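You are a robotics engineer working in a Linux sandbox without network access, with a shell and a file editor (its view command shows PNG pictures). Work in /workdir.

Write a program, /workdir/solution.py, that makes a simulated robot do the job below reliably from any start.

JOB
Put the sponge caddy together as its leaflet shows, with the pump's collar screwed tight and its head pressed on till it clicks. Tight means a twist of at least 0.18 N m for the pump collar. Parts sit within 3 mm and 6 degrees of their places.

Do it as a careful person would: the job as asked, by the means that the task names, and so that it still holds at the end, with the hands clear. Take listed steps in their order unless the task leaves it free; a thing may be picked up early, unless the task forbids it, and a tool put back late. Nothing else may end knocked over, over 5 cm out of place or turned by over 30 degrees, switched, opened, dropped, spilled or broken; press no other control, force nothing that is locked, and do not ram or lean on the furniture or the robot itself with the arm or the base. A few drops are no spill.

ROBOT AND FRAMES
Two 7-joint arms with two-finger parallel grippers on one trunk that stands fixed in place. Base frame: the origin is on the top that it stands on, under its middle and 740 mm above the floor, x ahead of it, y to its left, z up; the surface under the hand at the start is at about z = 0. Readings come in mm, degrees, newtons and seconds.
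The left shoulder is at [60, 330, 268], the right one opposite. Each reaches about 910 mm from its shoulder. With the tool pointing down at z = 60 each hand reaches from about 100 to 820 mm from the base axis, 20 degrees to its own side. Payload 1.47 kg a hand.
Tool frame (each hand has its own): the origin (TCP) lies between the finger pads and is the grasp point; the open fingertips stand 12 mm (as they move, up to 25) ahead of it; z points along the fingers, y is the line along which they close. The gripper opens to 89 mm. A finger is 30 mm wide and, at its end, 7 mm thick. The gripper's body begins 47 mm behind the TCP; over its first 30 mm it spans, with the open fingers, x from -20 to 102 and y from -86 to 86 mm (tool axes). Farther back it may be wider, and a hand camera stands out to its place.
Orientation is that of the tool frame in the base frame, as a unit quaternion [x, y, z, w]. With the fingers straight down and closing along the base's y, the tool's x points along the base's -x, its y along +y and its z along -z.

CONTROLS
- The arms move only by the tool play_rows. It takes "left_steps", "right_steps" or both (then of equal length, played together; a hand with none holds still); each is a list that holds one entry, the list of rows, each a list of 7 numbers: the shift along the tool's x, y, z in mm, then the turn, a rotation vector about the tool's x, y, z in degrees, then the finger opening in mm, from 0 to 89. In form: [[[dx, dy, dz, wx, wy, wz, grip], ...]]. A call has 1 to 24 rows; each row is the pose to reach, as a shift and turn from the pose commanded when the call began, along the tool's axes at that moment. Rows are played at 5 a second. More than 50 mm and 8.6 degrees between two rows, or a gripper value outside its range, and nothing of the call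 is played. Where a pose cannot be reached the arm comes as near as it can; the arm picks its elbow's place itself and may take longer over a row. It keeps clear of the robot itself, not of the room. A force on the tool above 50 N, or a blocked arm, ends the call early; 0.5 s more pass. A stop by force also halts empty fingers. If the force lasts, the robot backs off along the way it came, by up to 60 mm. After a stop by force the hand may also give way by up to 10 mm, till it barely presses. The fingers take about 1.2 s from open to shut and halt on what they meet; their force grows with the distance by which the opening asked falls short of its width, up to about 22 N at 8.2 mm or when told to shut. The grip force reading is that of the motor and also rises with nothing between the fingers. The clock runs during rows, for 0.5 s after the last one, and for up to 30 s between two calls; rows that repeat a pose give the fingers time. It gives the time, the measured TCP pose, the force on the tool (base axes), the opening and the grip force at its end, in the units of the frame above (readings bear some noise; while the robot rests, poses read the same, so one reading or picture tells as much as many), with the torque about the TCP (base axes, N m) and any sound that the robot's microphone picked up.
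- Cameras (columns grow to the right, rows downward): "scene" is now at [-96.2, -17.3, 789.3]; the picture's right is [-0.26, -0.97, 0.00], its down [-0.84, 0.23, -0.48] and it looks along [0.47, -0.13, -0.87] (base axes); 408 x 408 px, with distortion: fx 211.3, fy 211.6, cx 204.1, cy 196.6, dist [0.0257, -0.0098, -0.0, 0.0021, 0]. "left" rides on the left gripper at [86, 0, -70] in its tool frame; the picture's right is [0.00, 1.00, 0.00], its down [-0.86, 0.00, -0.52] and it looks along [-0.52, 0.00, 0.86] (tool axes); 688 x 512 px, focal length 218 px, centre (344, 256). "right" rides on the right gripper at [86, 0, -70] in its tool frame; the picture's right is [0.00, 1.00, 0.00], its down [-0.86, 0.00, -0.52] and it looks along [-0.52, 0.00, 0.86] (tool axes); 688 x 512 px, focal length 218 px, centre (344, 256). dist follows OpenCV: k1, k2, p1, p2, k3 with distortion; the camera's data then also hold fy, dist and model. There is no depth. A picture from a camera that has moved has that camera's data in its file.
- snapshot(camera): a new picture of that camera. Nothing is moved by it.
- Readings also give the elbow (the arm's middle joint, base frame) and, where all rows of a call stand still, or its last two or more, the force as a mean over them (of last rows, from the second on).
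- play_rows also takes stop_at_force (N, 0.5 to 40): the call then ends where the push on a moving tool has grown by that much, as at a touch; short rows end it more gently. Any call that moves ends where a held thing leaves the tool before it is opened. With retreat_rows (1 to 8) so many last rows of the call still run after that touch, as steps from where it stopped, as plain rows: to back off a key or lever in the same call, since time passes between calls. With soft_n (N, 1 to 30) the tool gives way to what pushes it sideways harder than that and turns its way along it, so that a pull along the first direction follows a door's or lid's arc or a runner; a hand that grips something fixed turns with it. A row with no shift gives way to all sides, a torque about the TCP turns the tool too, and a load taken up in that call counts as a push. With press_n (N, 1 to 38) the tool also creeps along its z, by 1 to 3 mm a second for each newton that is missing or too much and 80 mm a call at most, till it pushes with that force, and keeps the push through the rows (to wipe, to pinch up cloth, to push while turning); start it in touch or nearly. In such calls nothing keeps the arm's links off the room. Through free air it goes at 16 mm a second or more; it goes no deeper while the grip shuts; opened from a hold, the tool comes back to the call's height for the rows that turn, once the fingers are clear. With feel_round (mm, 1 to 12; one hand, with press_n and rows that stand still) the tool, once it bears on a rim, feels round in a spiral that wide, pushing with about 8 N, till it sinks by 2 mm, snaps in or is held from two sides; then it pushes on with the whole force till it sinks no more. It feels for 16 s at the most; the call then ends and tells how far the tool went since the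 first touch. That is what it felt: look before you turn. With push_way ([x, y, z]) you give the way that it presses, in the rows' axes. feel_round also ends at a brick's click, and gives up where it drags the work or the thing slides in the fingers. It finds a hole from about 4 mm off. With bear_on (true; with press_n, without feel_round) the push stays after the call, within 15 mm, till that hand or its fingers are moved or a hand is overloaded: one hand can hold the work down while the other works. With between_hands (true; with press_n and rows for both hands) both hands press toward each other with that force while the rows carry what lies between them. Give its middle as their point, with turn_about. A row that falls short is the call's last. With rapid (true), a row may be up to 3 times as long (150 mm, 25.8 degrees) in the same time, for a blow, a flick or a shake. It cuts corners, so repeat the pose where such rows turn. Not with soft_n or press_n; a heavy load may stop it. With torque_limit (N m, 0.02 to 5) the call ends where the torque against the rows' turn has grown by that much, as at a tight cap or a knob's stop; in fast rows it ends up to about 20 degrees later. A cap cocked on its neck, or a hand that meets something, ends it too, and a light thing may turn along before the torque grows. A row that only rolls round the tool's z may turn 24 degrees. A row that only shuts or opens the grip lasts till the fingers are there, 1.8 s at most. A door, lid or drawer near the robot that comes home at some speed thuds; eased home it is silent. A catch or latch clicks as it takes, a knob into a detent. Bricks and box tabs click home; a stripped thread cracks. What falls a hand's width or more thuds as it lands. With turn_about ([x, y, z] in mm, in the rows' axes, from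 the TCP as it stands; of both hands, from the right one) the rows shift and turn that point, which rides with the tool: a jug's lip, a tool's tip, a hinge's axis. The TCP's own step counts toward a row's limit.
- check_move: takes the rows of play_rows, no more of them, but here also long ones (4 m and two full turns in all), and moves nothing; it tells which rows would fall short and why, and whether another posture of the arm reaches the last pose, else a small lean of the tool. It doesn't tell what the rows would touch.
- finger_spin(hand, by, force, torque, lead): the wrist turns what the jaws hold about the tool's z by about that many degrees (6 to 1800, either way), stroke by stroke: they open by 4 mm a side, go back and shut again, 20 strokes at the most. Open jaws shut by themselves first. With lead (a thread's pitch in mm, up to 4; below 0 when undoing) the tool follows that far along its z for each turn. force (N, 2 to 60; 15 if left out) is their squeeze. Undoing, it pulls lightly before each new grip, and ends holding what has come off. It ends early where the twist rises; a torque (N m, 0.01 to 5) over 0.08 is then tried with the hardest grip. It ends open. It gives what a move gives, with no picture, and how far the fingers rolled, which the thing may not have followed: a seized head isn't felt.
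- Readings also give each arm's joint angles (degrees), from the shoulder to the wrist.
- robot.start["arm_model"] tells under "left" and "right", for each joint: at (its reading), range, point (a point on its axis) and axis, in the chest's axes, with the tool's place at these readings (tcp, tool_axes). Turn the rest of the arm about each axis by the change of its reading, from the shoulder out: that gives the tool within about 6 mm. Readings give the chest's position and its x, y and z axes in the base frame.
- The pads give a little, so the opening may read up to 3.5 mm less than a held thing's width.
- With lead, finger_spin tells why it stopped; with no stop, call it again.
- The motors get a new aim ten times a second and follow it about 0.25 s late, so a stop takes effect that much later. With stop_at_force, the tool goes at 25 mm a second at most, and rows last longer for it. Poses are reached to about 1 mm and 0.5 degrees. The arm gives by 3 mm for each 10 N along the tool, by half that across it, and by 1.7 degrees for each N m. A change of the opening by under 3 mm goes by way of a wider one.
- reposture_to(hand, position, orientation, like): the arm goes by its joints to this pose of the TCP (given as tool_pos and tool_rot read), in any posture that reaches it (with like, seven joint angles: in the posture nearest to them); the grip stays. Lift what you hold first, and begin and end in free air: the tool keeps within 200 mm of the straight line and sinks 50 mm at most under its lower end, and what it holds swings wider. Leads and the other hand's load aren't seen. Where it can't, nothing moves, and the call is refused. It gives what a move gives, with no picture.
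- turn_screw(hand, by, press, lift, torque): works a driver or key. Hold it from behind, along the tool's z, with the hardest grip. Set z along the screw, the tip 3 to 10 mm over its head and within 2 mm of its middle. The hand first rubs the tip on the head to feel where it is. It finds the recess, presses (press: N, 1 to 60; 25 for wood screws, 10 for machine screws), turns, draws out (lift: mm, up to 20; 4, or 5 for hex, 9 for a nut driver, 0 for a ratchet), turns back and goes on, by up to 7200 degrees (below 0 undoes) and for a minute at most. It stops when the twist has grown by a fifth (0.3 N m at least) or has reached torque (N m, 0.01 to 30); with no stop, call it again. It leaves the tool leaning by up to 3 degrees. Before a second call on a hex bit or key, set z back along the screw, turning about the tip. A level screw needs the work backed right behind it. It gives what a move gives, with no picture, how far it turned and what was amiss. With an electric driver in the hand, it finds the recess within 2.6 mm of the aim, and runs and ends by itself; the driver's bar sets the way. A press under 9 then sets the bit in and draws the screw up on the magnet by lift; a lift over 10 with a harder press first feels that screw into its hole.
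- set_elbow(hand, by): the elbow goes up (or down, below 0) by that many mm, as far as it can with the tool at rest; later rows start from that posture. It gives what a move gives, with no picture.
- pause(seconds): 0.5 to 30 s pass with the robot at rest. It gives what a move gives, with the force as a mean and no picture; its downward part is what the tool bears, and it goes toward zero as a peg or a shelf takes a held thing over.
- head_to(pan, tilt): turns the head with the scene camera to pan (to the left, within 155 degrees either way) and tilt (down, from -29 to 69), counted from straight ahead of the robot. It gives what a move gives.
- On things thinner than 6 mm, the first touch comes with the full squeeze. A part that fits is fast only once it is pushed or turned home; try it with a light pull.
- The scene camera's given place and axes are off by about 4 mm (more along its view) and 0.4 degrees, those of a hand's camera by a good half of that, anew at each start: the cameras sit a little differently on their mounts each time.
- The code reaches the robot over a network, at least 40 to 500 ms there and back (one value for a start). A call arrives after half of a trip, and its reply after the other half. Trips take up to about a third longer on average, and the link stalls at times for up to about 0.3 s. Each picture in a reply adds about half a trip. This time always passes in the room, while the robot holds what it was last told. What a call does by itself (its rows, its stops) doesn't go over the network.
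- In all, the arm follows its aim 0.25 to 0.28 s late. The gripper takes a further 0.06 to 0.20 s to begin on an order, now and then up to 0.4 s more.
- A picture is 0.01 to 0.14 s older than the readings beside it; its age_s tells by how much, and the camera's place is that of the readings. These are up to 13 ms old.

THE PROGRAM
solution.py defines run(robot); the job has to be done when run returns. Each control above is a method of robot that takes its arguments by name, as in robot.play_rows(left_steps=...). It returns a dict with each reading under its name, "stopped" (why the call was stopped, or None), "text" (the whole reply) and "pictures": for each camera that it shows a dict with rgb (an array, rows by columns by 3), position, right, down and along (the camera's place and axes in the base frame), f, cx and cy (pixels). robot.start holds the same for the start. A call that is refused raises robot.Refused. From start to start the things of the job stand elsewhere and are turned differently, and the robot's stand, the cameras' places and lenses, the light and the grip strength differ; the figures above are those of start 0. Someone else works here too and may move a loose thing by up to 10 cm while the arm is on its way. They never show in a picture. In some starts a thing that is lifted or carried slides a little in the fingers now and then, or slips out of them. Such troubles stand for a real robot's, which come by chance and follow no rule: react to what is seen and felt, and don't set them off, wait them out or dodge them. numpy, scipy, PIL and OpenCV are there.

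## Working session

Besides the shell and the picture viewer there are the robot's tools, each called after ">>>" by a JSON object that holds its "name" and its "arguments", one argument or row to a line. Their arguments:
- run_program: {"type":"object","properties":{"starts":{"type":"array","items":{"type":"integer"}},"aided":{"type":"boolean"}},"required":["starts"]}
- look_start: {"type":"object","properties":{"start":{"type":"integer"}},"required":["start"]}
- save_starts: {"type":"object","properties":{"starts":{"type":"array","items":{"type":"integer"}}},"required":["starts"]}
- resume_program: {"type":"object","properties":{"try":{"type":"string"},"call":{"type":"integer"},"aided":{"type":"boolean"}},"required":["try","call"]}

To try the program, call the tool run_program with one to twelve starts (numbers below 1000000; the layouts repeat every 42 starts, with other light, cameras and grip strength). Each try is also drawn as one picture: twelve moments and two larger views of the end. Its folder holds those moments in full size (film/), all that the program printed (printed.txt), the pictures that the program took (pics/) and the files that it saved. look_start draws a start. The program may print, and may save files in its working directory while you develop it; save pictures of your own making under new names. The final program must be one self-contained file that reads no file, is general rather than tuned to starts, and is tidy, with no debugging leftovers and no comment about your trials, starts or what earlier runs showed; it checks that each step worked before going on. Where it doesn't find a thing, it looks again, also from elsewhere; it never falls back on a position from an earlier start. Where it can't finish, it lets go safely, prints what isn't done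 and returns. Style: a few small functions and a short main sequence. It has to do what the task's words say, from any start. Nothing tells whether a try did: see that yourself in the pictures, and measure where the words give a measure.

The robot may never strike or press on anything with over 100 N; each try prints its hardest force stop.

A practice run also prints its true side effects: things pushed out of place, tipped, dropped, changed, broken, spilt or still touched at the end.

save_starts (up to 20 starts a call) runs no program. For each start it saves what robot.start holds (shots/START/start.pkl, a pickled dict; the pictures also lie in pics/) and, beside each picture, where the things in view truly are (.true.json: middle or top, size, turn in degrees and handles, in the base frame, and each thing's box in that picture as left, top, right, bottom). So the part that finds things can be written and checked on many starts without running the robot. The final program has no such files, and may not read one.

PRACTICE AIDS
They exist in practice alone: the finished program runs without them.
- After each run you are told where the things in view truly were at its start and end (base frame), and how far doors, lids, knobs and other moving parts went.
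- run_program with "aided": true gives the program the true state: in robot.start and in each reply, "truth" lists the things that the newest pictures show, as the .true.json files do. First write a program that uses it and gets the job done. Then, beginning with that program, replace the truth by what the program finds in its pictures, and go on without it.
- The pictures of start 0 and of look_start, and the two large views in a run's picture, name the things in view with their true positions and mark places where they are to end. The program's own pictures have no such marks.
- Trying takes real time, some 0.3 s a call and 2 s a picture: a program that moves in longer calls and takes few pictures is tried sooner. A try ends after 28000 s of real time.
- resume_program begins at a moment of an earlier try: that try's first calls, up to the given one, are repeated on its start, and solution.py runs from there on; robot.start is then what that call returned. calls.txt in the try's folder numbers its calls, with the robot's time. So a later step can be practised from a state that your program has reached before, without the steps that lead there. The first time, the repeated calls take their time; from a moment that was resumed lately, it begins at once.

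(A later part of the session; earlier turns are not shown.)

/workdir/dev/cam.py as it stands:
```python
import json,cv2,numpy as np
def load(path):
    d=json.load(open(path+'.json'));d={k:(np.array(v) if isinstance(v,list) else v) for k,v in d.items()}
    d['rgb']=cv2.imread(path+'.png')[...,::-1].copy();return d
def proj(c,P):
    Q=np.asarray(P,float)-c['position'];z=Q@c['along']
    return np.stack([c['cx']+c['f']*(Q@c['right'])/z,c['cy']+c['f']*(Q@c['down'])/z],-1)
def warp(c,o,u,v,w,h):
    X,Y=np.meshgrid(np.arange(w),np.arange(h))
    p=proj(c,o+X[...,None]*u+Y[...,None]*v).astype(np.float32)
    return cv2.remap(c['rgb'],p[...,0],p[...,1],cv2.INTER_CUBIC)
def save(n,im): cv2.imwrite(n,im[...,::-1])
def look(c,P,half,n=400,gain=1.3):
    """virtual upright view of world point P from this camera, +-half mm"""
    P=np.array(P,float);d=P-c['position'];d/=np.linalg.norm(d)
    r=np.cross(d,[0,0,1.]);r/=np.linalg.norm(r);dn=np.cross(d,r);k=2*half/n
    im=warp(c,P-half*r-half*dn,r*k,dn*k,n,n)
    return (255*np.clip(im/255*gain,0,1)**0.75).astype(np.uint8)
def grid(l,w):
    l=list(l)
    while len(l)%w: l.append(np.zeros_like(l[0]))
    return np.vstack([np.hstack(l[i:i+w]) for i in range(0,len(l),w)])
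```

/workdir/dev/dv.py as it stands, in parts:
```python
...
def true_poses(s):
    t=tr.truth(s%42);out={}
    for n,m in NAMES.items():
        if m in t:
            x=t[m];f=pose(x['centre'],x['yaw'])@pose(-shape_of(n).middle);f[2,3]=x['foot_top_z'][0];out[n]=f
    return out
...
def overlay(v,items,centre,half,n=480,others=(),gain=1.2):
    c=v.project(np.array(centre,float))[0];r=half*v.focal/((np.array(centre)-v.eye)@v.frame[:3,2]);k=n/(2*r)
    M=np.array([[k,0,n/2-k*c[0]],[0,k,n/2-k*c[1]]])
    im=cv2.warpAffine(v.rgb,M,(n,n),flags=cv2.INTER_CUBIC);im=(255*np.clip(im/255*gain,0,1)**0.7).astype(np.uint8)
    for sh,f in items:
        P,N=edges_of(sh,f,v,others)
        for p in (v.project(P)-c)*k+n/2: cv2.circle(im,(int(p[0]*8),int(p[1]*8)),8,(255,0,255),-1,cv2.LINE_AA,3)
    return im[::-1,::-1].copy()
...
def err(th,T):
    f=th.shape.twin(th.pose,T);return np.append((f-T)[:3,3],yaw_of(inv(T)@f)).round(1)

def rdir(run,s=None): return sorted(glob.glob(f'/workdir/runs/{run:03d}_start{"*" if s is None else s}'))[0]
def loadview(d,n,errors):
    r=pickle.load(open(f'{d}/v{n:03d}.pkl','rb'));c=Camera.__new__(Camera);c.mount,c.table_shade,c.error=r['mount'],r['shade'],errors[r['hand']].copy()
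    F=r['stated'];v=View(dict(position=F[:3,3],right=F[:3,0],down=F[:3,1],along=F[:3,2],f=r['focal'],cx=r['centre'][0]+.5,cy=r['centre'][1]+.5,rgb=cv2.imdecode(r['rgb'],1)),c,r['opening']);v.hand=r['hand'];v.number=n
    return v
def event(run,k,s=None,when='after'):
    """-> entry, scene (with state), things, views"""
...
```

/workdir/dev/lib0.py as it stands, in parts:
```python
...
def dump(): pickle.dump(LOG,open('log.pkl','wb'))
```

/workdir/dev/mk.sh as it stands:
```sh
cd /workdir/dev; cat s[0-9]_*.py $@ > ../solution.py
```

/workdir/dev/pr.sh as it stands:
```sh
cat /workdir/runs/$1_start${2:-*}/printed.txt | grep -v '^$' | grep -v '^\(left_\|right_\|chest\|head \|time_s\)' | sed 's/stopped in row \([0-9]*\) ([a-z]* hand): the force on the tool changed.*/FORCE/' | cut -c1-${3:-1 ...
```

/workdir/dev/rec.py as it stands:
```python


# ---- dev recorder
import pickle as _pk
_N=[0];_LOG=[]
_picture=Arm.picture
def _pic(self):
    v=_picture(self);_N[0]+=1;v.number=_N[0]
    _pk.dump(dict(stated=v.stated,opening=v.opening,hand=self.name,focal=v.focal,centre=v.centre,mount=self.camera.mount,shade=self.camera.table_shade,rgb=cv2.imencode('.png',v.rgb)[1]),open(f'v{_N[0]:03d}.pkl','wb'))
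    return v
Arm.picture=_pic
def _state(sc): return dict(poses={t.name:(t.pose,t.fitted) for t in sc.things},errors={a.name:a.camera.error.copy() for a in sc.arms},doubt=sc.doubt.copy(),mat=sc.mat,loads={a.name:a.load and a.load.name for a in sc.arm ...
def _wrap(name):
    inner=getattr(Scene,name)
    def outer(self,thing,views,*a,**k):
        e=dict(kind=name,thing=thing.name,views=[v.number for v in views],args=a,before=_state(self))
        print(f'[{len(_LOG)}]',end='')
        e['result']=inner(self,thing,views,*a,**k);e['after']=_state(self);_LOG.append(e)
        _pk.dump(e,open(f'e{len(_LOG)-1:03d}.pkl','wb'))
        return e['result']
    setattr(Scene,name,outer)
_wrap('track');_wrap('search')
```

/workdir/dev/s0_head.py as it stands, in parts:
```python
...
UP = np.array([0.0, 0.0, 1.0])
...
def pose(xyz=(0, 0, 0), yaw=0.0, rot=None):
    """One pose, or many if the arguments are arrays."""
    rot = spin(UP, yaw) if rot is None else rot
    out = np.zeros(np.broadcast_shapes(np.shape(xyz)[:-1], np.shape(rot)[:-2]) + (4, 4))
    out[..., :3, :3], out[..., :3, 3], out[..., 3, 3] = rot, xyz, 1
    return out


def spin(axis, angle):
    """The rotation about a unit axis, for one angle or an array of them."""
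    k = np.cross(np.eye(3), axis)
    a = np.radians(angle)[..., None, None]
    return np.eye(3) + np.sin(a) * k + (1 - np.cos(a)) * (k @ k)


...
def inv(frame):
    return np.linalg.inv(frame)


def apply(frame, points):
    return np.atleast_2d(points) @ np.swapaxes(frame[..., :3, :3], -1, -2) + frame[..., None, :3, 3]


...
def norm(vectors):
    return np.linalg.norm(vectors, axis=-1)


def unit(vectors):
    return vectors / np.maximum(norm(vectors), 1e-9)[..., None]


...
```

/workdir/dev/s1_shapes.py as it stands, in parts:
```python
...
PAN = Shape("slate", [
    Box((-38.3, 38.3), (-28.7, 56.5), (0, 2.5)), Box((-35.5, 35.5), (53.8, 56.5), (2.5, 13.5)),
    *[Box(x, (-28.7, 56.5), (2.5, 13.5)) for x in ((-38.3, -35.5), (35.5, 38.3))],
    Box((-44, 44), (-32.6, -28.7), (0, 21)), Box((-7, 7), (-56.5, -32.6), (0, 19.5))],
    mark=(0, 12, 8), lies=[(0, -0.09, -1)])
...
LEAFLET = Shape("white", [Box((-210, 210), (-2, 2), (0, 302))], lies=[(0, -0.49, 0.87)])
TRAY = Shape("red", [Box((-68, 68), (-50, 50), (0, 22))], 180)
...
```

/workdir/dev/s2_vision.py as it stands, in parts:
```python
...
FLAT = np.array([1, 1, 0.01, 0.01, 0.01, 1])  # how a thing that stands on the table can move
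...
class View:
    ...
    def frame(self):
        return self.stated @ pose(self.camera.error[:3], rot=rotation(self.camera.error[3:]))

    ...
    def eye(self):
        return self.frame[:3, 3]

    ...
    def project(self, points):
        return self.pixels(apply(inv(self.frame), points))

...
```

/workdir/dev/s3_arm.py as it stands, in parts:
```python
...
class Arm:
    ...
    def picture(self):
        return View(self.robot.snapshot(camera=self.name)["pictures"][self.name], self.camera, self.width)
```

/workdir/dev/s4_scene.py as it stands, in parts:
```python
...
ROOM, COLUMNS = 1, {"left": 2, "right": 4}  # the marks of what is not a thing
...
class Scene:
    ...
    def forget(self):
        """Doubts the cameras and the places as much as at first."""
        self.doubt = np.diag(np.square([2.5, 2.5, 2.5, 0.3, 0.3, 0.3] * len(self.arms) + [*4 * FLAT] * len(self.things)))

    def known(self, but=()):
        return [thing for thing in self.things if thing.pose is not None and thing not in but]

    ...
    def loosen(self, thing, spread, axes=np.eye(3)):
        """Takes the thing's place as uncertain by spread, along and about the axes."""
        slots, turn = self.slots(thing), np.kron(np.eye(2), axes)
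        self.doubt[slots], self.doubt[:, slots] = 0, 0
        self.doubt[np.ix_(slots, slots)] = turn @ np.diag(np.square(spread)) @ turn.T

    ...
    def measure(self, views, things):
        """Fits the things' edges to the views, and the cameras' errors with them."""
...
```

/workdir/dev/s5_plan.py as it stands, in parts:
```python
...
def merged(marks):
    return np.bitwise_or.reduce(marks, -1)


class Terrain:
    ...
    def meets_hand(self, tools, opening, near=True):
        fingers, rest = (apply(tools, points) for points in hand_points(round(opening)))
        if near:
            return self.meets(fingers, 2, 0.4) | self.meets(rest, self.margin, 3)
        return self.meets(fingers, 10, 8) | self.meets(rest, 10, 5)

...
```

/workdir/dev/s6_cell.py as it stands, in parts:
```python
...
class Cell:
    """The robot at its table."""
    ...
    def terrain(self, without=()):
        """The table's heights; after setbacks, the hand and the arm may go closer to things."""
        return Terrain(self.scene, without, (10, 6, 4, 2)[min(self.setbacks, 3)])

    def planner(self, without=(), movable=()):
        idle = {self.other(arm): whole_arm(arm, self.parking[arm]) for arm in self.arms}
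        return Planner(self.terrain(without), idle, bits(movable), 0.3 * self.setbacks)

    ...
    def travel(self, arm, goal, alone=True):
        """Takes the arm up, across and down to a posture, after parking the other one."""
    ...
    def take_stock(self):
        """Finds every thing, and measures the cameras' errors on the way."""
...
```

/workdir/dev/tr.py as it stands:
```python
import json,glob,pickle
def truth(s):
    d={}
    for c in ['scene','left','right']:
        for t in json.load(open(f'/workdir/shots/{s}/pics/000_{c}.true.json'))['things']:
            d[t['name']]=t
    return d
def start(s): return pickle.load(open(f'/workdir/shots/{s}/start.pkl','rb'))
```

View /workdir/dev/a.png

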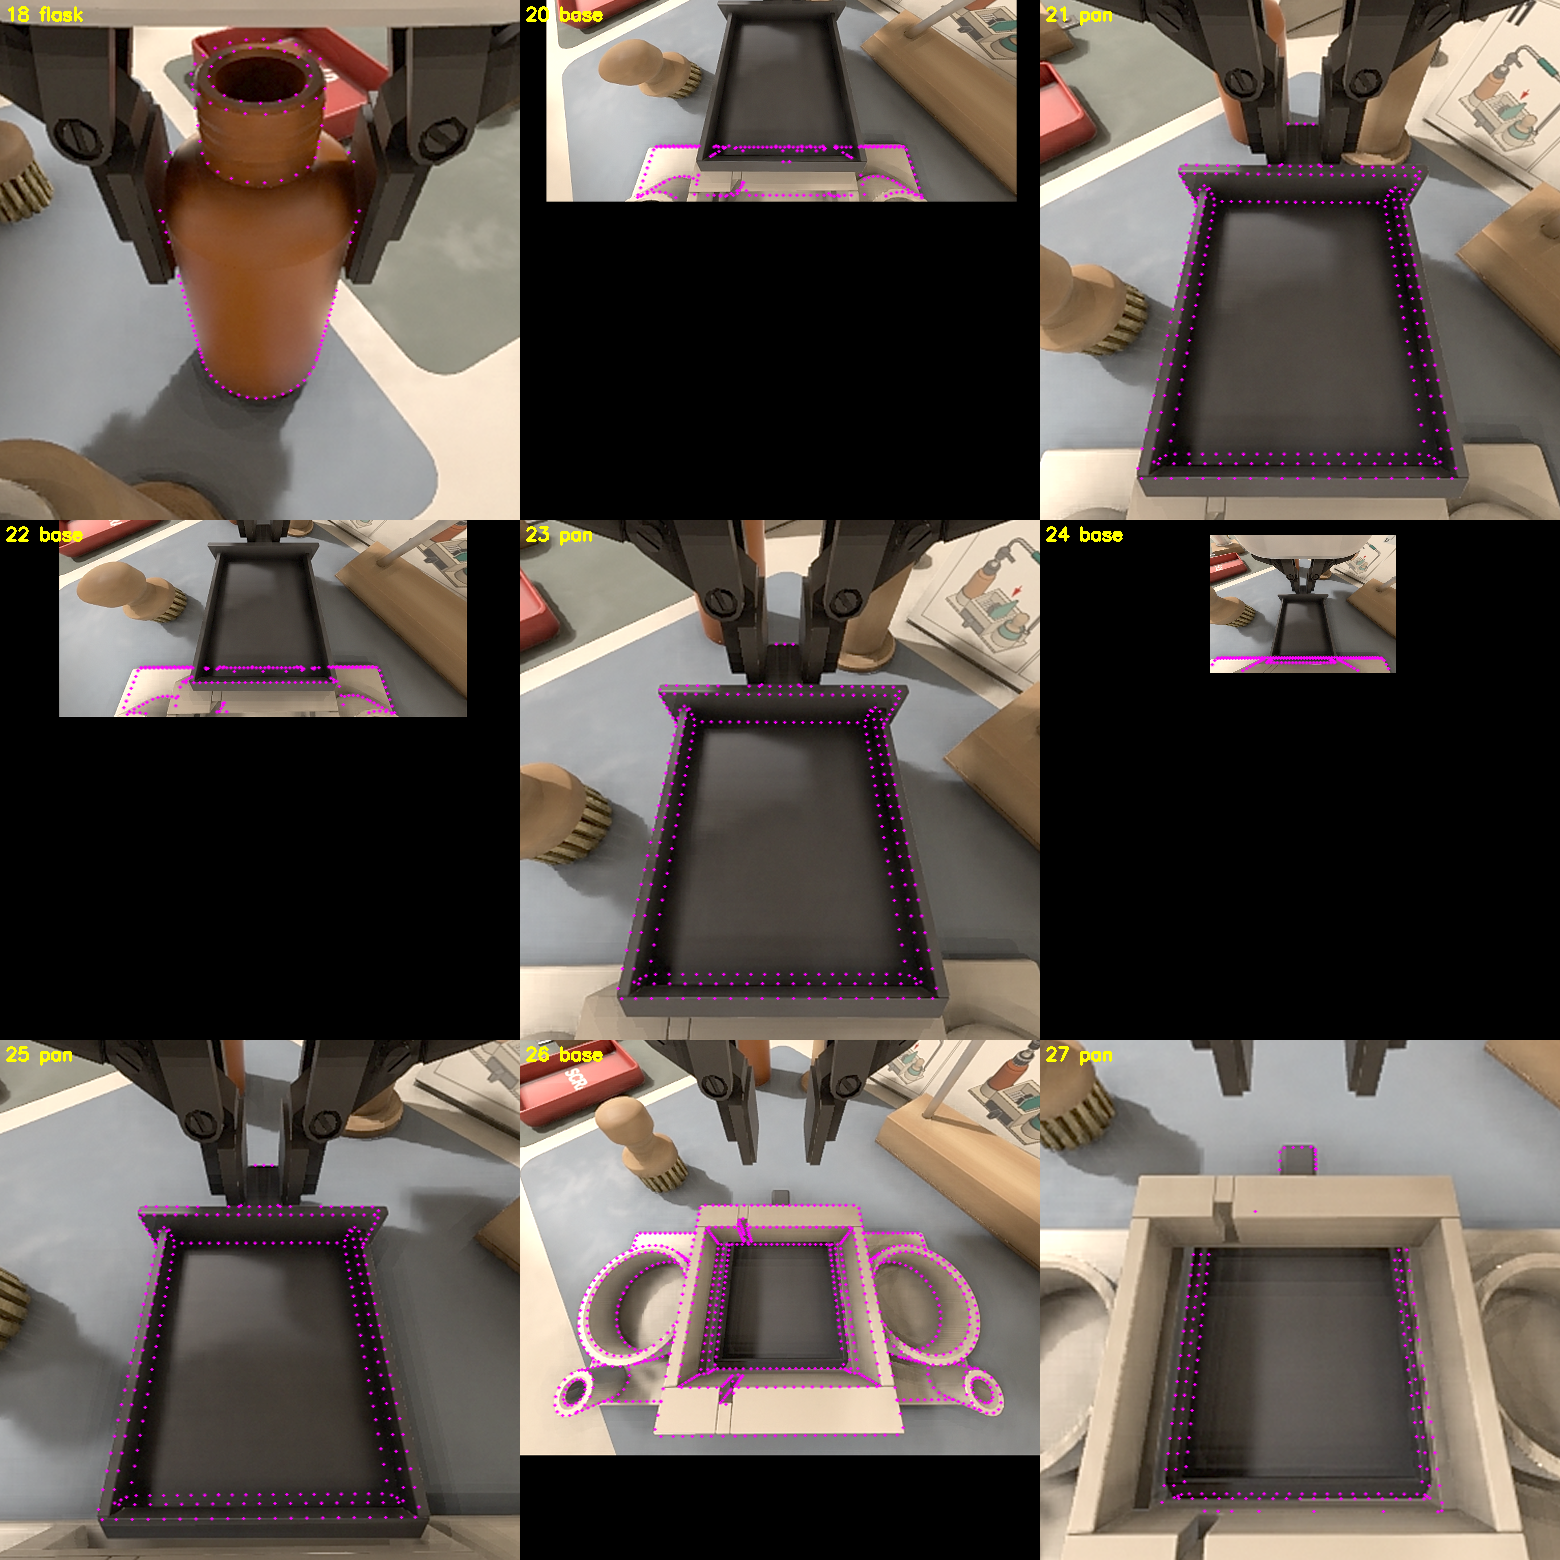

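```bash
cd /workdir/dev; cat > t14.py <<'EOF'
from dv import *
d=rdir(23)
e,sc,th,vs=event(23,40)
cm={a.name:a.camera for a in sc.arms}
print({h:c.error for h,c in cm.items()})
n=len(glob.glob(d+'/v*.pkl'))
V=[loadview(d,k,e['after']['errors']) for k in range(1,n+1)]
for v in V: v.camera=cm[v.hand]
print([(v.number,v.hand[0]) for v in V])
late=[v for v in V if v.number>=vs[0].number-30 and v.number>22]
th['pan'].pose=None
L=[t for t in sc.known() if t.shape not in (LEAFLET,TRAY)]
for _ in range(2):
    sc.forget();sc.measure(late,L)
print({h:c.error for h,c in cm.items()})
T=true_poses(4)
for t in L: print(t.name,err(t,T[t.name]))
pickle.dump({h:c.error for h,c in cm.items()},open('/tmp/cal23.pkl','wb'))
EOF
time python3 t14.py
```

```text
{'left': array([-0.12,  1.79, -1.95,  0.25, -0.18, -0.17]), 'right': array([-0.72, -0.67, -1.3 ,  0.04,  0.01, -0.12])}
[(1, 'r'), (2, 'r'), (3, 'r'), (4, 'r'), (5, 'r'), (6, 'r'), (7, 'r'), (8, 'r'), (9, 'l'), (10, 'l'), (11, 'l'), (12, 'l'), (13, 'l'), (14, 'l'), (15, 'l'), (16, 'l'), (17, 'l'), (18, 'l'), (19, 'l'), (20, 'l'), (21, 'l'), (22, 'l'), (23, 'l'), (24, 'l'), (25, 'l'), (26, 'l'), (27, 'l'), (28, 'l'), (29, 'r'), (30, 'r'), (31, 'r'), (32, 'r'), (33, 'r'), (34, 'r'), (35, 'r'), (36, 'r'), (37, 'r'), (38, 'r'), (39, 'r'), (40, 'r'), (41, 'r'), (42, 'r'), (43, 'r'), (44, 'r'), (45, 'r'), (46, 'r'), (47, 'r'), (48, 'r'), (49, 'r'), (50, 'r'), (51, 'r'), (52, 'r'), (53, 'r'), (54, 'r'), (55, 'r'), (56, 'r'), (57, 'r'), (58, 'r'), (59, 'r'), (60, 'r'), (61, 'r'), (62, 'r'), (63, 'r'), (64, 'r'), (65, 'r'), (66, 'r'), (67, 'r'), (68, 'r'), (69, 'r'), (70, 'r'), (71, 'r'), (72, 'r'), (73, 'r'), (74, 'r'), (75, 'r'), (76, 'r'), (77, 'r'), (78, 'r'), (79, 'r'), (80, 'r'), (81, 'r'), (82, 'r')]
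{'left': array([-0.12,  1.79, -1.95,  0.25, -0.18, -0.17]), 'right': array([-1.14, -1.01, -1.3 , -0.  ,  0.05, -0.11])}
flask [299.9 241.2   0.2   0. ]
pot [ 0.1 -0.2  0.   0. ]
rail block [ 0.  -0.2  0.   0.2]
rail [ 0.2 -0.   0.   0.4]
pump stand [-0.4  0.  -0.2  0. ]
pump [ 0.1  0.5  0.2 -0. ]
base [-70.9  18.    0.2  43.8]
divider [ 0.2  0.1  0.1 -0.3]
divider block [ 0.1  0.1 -0.  -0.1]
brush [-0.1  0.   0.  -0. ]
grid [-0.   0.1  0.3  0.1]
collar [ 0.6  0.2  0.1 -0. ]
head [ 0.6  0.2 -0.4  0.7]
real	0m29.260s
user	0m48.801s
sys	0m0.638s
```

```bash
cd /workdir/dev; cat >> t14.py <<'EOF'
left=[v for v in V if v.hand=='left']
S=[t for t in L if t.name not in('base','flask')]
for _ in range(3):
    sc.forget();sc.measure(late[:16]+left,S)
print({h:c.error for h,c in cm.items()})
pickle.dump({h:c.error for h,c in cm.items()},open('/tmp/cal23.pkl','wb'))
EOF
python3 t14.py | tail -1
cat > t15.py <<'EOF'
from dv import *
cal=pickle.load(open('/tmp/cal23.pkl','rb'))
ims=[]
e,sc,th,vs=event(23,19);vs[0].camera.error[:]=cal['left'];P=th['pan'];P.pose=true_poses(4)['pan']
sc.doubt[:12]=0;sc.doubt[:,:12]=0;sc.doubt[:12,:12]=np.eye(12)*1e-6
sc.loosen(P,FLAT);sc.measure(vs,[P]);print(err(P,true_poses(4)['pan']))
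ims.append(overlay(vs[0],[(PAN,P.pose)],P.middle,75,800,gain=2.5))
e0=event(23,19)[2]['pan'].pose;good=P.pose
e,sc,th,vs=event(23,21,when='before');vs[0].camera.error[:]=cal['left'];P=th['pan'];P.pose=P.pose@inv(e0)@good
ims.append(overlay(vs[0],[(PAN,P.pose)],P.middle,90,800,gain=2.5))
cv2.imwrite('a.png',np.hstack(ims)[...,::-1])
EOF
python3 t15.py
```

```text
{'left': array([-0.08,  0.17, -1.98,  0.2 ,  0.  ,  0.02]), 'right': array([-1.1 , -1.35, -1.29, -0.04,  0.05, -0.09])}
[ 0.2 -0.2 -0.  -0.3]
```

View /workdir/dev/a.png

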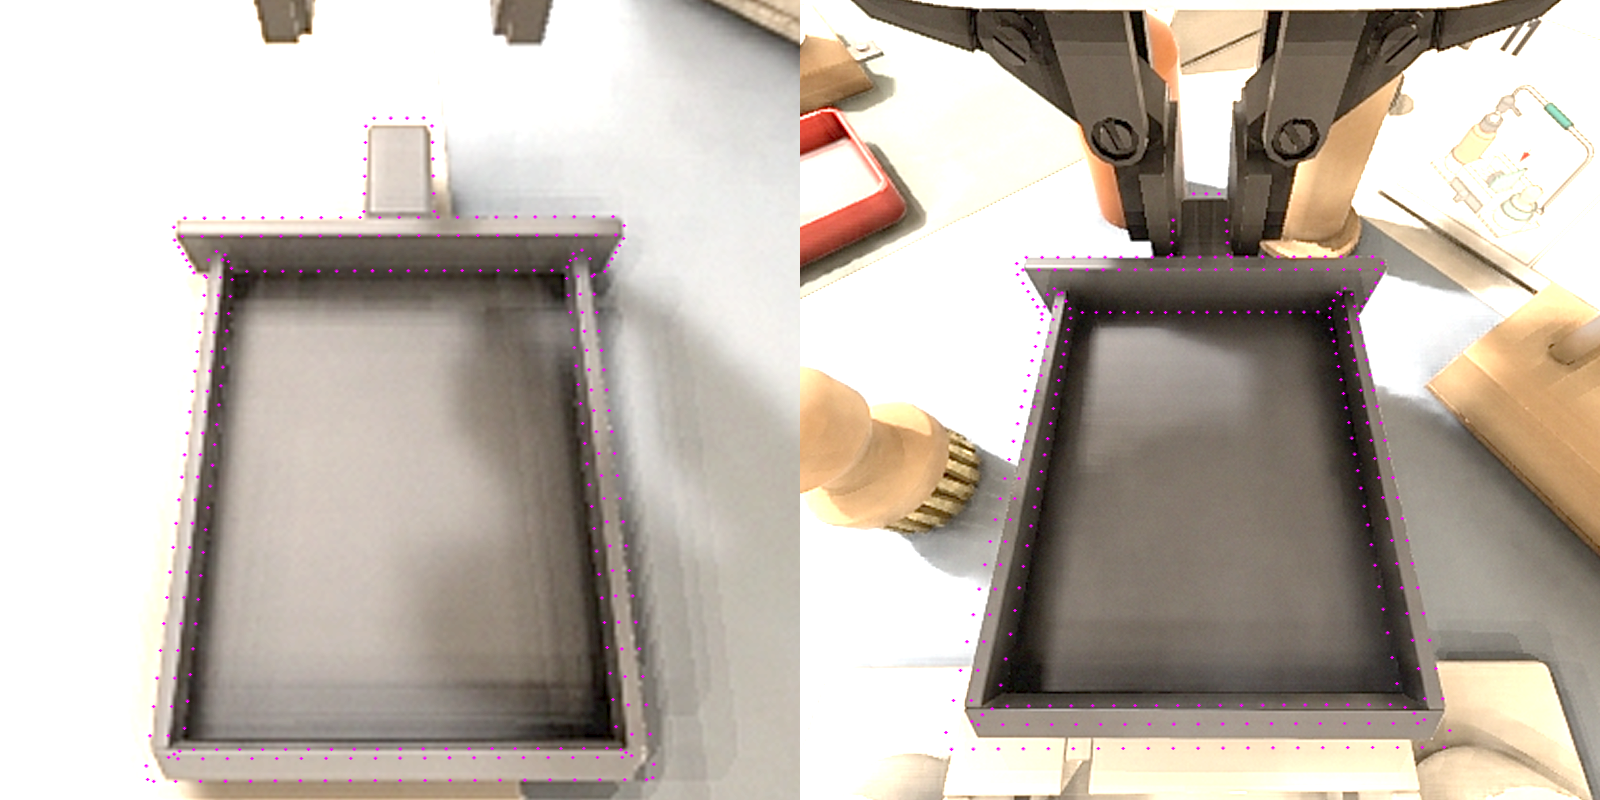

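```bash
cd /workdir/dev; cat > p5.py <<'EOF'


def run(robot):
    cell = Cell(robot);cell.take_stock()
    jobs=[]
    for name in ("base","pan","grid","divider","flask","pump","collar","head","pot","brush","rail"):
        th=cell.things[name];planner=cell.planner()
        for k in range(7):
            cams=[]
            target=th.middle+(35*UP if name in("pump","rail") else 0)
            for d,el,daz,roll in product((95,125,160),((40,62)[k%2],52,72),(0,20,-20),(0,180,90,-90)):
                d+=0.3*th.shape.size.max()
                az=np.radians(k*51.4+daz);out=np.array([np.cos(az)*np.cos(np.radians(el)),np.sin(az)*np.cos(np.radians(el)),np.sin(np.radians(el))])
                right=unit(np.cross(-out,UP));R=np.column_stack([right,np.cross(-out,right),-out])@spin(UP,roll)@spin((1,0,0),-15)
                cams.append(pose(target+d*out,rot=R))
            cams=np.array(cams);ways=[]
            for arm in cell.arms:
                tools=(cams@inv(arm.camera.mount))[:,None]
                bad=(tools[:,0,2,2]>-0.5)*ROOM
                ways+=planner.ways(arm,tools,merged(planner.terrain.meets_hand(tools,89,near=False))|bad)
            ways=[w for w in ways if w.cost<1.6]
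            if ways: jobs.append(min(ways,key=lambda w:w.cost+w.choice/30))
    print(len(jobs))
    for arm in cell.arms:
        mine=[w for w in jobs if w.arm is arm]
        while mine:
            w=min(mine,key=lambda w:norm(w.postures[0]-arm.posture));mine=[m for m in mine if m is not w]
            try: cell.travel(arm,w.postures[0]);arm.picture()
            except Failed as e: print(e)
EOF
bash mk.sh rec.py p5.py
```

```text
(no output)
```

>>> {"name": "run_program", "arguments": {
  "starts": [9,21]
}}

```text
start 9: the program ran to its end; ended at 374 s after 283 calls; force stops 0; side effects: none; picture: runs/024_start9/film.png
truly, at the start (base frame, mm): caddy base middle [352.0, -225.0, 27.0], turned 129.0 degrees; drip pan middle [284.0, -454.0, 11.0], turned -6.0 degrees; drain grid middle [421.0, -418.0, 16.0], turned -93.0 degrees; sponge divider middle [523.0, -428.0, 30.0], turned -73.0 degrees; soap flask middle [260.0, -37.0, 56.0], turned -168.0 degrees; pump unit middle [538.0, -46.0, 76.0], turned -89.0 degrees; brush pot middle [388.0, -6.0, 24.0], turned -70.0 degrees; knob brush middle [522.0, 76.0, 40.0], turned 51.0 degrees; rail bow middle [517.0, -224.0, 75.0], turned -89.0 degrees; pump collar middle [175.0, -122.0, 10.0], turned -171.0 degrees; pump head middle [162.0, -23.0, 11.0], turned -149.0 degrees; turned pump stand middle [538.0, -46.0, 50.0], turned -89.0 degrees; scrap tray middle [305.0, 150.0, 11.0], turned 0.0 degrees; slotted block middle [523.0, -428.0, 11.0], turned -73.0 degrees; long drilled block middle [518.0, -224.0, 17.0], turned -89.0 degrees; leaflet middle [684.0, -259.0, 133.0], turned -91.0 degrees
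truly, at the end (base frame, mm): caddy base middle [352.0, -225.0, 27.0], turned 129.0 degrees; drip pan middle [284.0, -454.0, 11.0], turned -6.0 degrees; drain grid middle [421.0, -418.0, 16.0], turned -93.0 degrees; sponge divider middle [523.0, -428.0, 30.0], turned -73.0 degrees; soap flask middle [260.0, -37.0, 56.0], turned -168.0 degrees; pump unit middle [538.0, -46.0, 76.0], turned -89.0 degrees; brush pot middle [388.0, -6.0, 24.0], turned -70.0 degrees; knob brush middle [522.0, 76.0, 40.0], turned 51.0 degrees; rail bow middle [517.0, -224.0, 75.0], turned -89.0 degrees; pump collar middle [175.0, -122.0, 10.0], turned -171.0 degrees; pump head middle [162.0, -23.0, 11.0], turned -149.0 degrees; turned pump stand middle [538.0, -46.0, 50.0], turned -89.0 degrees; scrap tray middle [305.0, 150.0, 11.0], turned 0.0 degrees; long drilled block middle [518.0, -224.0, 17.0], turned -89.0 degrees; leaflet middle [664.0, 335.0, 133.0], turned -90.0 degrees; tap handle middle [485.0, 398.0, 17.0], turned -90.0 degrees
[0]search flask 0.69 [[-0.0, 0.0, 1.0], [262.1, -37.2, -0.2]]
[1]search pot 0.64 [[0.0, 0.0, 1.0], [389.3, -5.8, 0.1]]
[2]search rail block 0.79 [[-0.0, 0.0, 1.0], [519.3, -223.6, -0.1]]
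[3]search pump stand 0.55 [[0.0, 0.0, 1.0], [538.4, -46.4, -0.0]]
[4]search base 0.68 [[0.0, -0.0, 1.0], [351.9, -224.9, 0.0]]
[5]search divider 0.57 [[0.0, -0.0, 1.0], [524.1, -427.3, 4.9]]
[6]search tray 0.62 [[0.0, 0.0, 1.0], [304.5, 150.4, -0.0]]
[7]search leaflet 0.57 [[0.5, -0.0, 0.9], [592.7, -258.6, 1.2]]
[8]search brush 0.5 [[-0.0, 0.0, 1.0], [521.4, 75.3, -0.1]]
[9]search pan 0.53 [[0.0, -0.0, 1.0], [284.0, -455.4, -0.0]]
[10]search grid 0.61 [[0.0, 0.0, 1.0], [421.4, -417.5, -0.0]]
[11]search collar 0.77 [[-0.0, -0.0, 1.0], [175.1, -122.3, 0.0]]
[12]search head 0.67 [[-0.0, 0.0, 1.0], [173.5, -15.0, -0.1]]
77

start 21: the program ran to its end; ended at 415 s after 280 calls; force stops 0; side effects: none; picture: runs/024_start21/film.png
truly, at the start (base frame, mm): caddy base middle [351.0, -134.0, 27.0], turned -96.0 degrees; drip pan middle [207.0, -396.0, 11.0], turned 117.0 degrees; drain grid middle [393.0, -333.0, 16.0], turned -101.0 degrees; sponge divider middle [513.0, -382.0, 30.0], turned -78.0 degrees; soap flask middle [477.0, 163.0, 56.0], turned 3.0 degrees; pump unit middle [508.0, 6.0, 76.0], turned -80.0 degrees; brush pot middle [359.0, 66.0, 24.0], turned 43.0 degrees; knob brush middle [192.0, -140.0, 40.0], turned 156.0 degrees; rail bow middle [504.0, -173.0, 75.0], turned -101.0 degrees; pump collar middle [226.0, -273.0, 10.0], turned -28.0 degrees; pump head middle [233.0, -219.0, 11.0], turned 0.0 degrees; turned pump stand middle [508.0, 6.0, 50.0], turned -80.0 degrees; slotted block middle [513.0, -382.0, 11.0], turned -78.0 degrees; scrap tray middle [305.0, 200.0, 11.0], turned 0.0 degrees; long drilled block middle [505.0, -173.0, 17.0], turned -101.0 degrees; leaflet middle [680.0, -182.0, 133.0], turned -91.0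 degrees
truly, at the end (base frame, mm): caddy base middle [351.0, -134.0, 27.0], turned -96.0 degrees; drip pan middle [207.0, -396.0, 11.0], turned 117.0 degrees; drain grid middle [393.0, -333.0, 16.0], turned -101.0 degrees; sponge divider middle [513.0, -382.0, 30.0], turned -78.0 degrees; soap flask middle [477.0, 163.0, 56.0], turned 3.0 degrees; pump unit middle [508.0, 6.0, 76.0], turned -80.0 degrees; brush pot middle [359.0, 66.0, 24.0], turned 43.0 degrees; knob brush middle [192.0, -140.0, 40.0], turned 156.0 degrees; rail bow middle [504.0, -173.0, 75.0], turned -101.0 degrees; pump collar middle [226.0, -273.0, 10.0], turned -28.0 degrees; pump head middle [233.0, -219.0, 11.0], turned 0.0 degrees; scrap tray middle [305.0, 200.0, 11.0], turned 0.0 degrees; long drilled block middle [505.0, -173.0, 17.0], turned -101.0 degrees; turned pump stand middle [508.0, 6.0, 50.0], turned -80.0 degrees
[0]search flask 0.64 [[-0.0, -0.0, 1.0], [474.9, 163.4, -0.3]]
[1]search pot 0.62 [[0.0, 0.0, 1.0], [359.1, 65.3, 0.0]]
[2]search rail block 0.73 [[0.0, -0.0, 1.0], [505.7, -172.3, 0.1]]
[3]search pump stand 0.56 [[0.0, 0.0, 1.0], [506.9, 6.9, 0.0]]
[4]search base 0.65 [[-0.0, 0.0, 1.0], [350.3, -134.1, -0.0]]
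[5]search divider 0.53 [[-0.0, 0.0, 1.0], [513.9, -380.9, 5.0]]
[6]search tray 0.61 [[0.0, 0.0, 1.0], [304.8, 199.8, -0.1]]
[7]search leaflet 0.53 [[0.5, -0.0, 0.9], [588.6, -181.1, 0.8]]
[8]search brush 0.61 [[0.0, -0.0, 1.0], [192.2, -140.5, 0.0]]
[9]search pan 0.58 [[-0.0, 0.0, 1.0], [208.1, -398.4, 0.0]]
[10]search grid 0.62 [[0.0, 0.0, 1.0], [392.7, -333.2, -0.0]]
[11]search collar 0.64 [[0.0, -0.0, 1.0], [226.2, -273.4, -0.0]]
[12]search head 0.48 [[-0.0, 0.0, 1.0], [219.2, -220.2, -0.1]]
76
```

```bash
cd /workdir/dev
cat > ds.py <<'EOF'
from dv import *
def dataset(run,s,redo=False):
    d=rdir(run,s);e,sc,th,_=event(run,12,s);cm={a.name:a.camera for a in sc.arms}
    V=[loadview(d,k,e['after']['errors']) for k in range(1,len(glob.glob(d+'/v*.pkl'))+1)]
    for v in V: v.camera=cm[v.hand]
    f=f'/workdir/dev/ds_{run}_{s}.pkl'
    if os.path.exists(f):
        P,E=pickle.load(open(f,'rb'))
        for n in P: th[n].pose=P[n]
        for h in E: cm[h].error=E[h]
    else:
        for n,p in true_poses(s).items(): th[n].pose=p
    return sc,th,V,f
def store(sc,f): pickle.dump(({t.name:t.pose for t in sc.known()},{a.name:a.camera.error for a in sc.arms}),open(f,'wb'))
def best_views(t,V,n):
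    c=[(norm(v.eye-t.middle),v) for v in V if np.all(np.abs(v.project(t.middle)[0]-(344,200))<(220,150)) and (t.middle-v.eye)@v.frame[:3,2]>30]
    return [v for d,v in sorted(c,key=lambda x:x[0])[:n]]
if __name__=='__main__':
    s=int(sys.argv[1]);sc,th,V,f=dataset(24,s)
    L=[t for t in sc.known() if t.shape not in (LEAFLET,TRAY)]
    for _ in range(2):
        sc.forget();sc.measure(V[::2],L)
        for v in V: v.kept={}
    print(s,[(a.name,a.camera.error,sum(v.hand==a.name for v in V)) for a in sc.arms]);T=true_poses(s)
    print({t.name:err(t,T[t.name]).tolist() for t in L if t.name in T});store(sc,f)
EOF
export OMP_NUM_THREADS=1 OPENBLAS_NUM_THREADS=1; python3 ds.py 9 & python3 ds.py 21; wait
cat > t16.py <<'EOF'
from ds import *
sc,th,V,f=dataset(24,int(sys.argv[1]));ims=[]
for a in sys.argv[2:]:
    n,*o=a.split(':');t=th[n];c=t.middle if len(o)<2 else apply(t.pose,eval(o[1]))[0]
    for v in best_views(t,V,4):
        ims.append(overlay(v,[(t.shape,t.pose)],c,float(o[0]) if o else norm(t.shape.size)*0.55,480,[(x.shape,x.pose) for x in sc.known([t])],1.6))
cv2.imwrite('a.png',np.vstack([np.hstack(ims[i:i+4]) for i in range(0,len(ims),4)])[...,::-1])
EOF
python3 t16.py 9 brush 'pump:45:(0,0,100)' collar head
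```

```text
9 [('left', array([ 0.5 , -0.23, -0.48, -0.04,  0.05, -0.05]), 30), ('right', array([ 0.83, -0.44, -1.99,  0.03,  0.05,  0.12]), 55)]
{'flask': [0.4, 0.1, -0.0, 0.0], 'pot': [0.6, -0.0, -0.1, 0.0], 'rail block': [0.6, -0.2, 0.1, 0.3], 'rail': [1.0, -0.3, 0.1, 0.3], 'pump stand': [0.4, -0.3, 0.0, 0.0], 'pump': [0.6, -0.3, 0.0, -0.0], 'base': [0.3, 0.0, -0.1, 0.0], 'divider': [0.3, 0.0, -0.1, 0.2], 'divider block': [0.1, -0.0, -0.1, 0.2], 'brush': [-0.0, 0.3, -0.1, -0.0], 'pan': [-0.1, -0.2, -0.2, 0.1], 'grid': [0.1, -0.0, 0.4, -0.3], 'collar': [-0.2, 0.2, -0.1, 0.0], 'head': [0.1, -0.1, -0.3, 0.4]}
21 [('left', array([ 0.41,  0.01, -0.24, -0.11,  0.06, -0.09]), 34), ('right', array([-0.54,  0.15,  0.01, -0.04, -0.15,  0.2 ]), 50)]
{'flask': [0.2, -0.4, -0.1, 0.0], 'pot': [0.2, 0.0, -0.0, -0.0], 'rail block': [0.3, 0.4, 0.1, 0.3], 'rail': [0.5, 0.4, 0.1, 0.3], 'pump stand': [0.2, -0.3, -0.1, -0.0], 'pump': [-0.3, -0.2, 0.1, -0.0], 'base': [-0.4, -0.1, 0.1, 0.2], 'divider': [0.5, 0.2, -0.0, -0.2], 'divider block': [0.3, 0.1, -0.0, -0.4], 'brush': [-0.1, -0.1, 0.0, -0.0], 'pan': [0.2, 0.2, -0.3, 0.0], 'grid': [-0.1, -0.0, 0.3, -0.1], 'collar': [0.2, 0.3, -0.1, -0.0], 'head': [0.2, 0.1, -0.2, 0.5]}
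```

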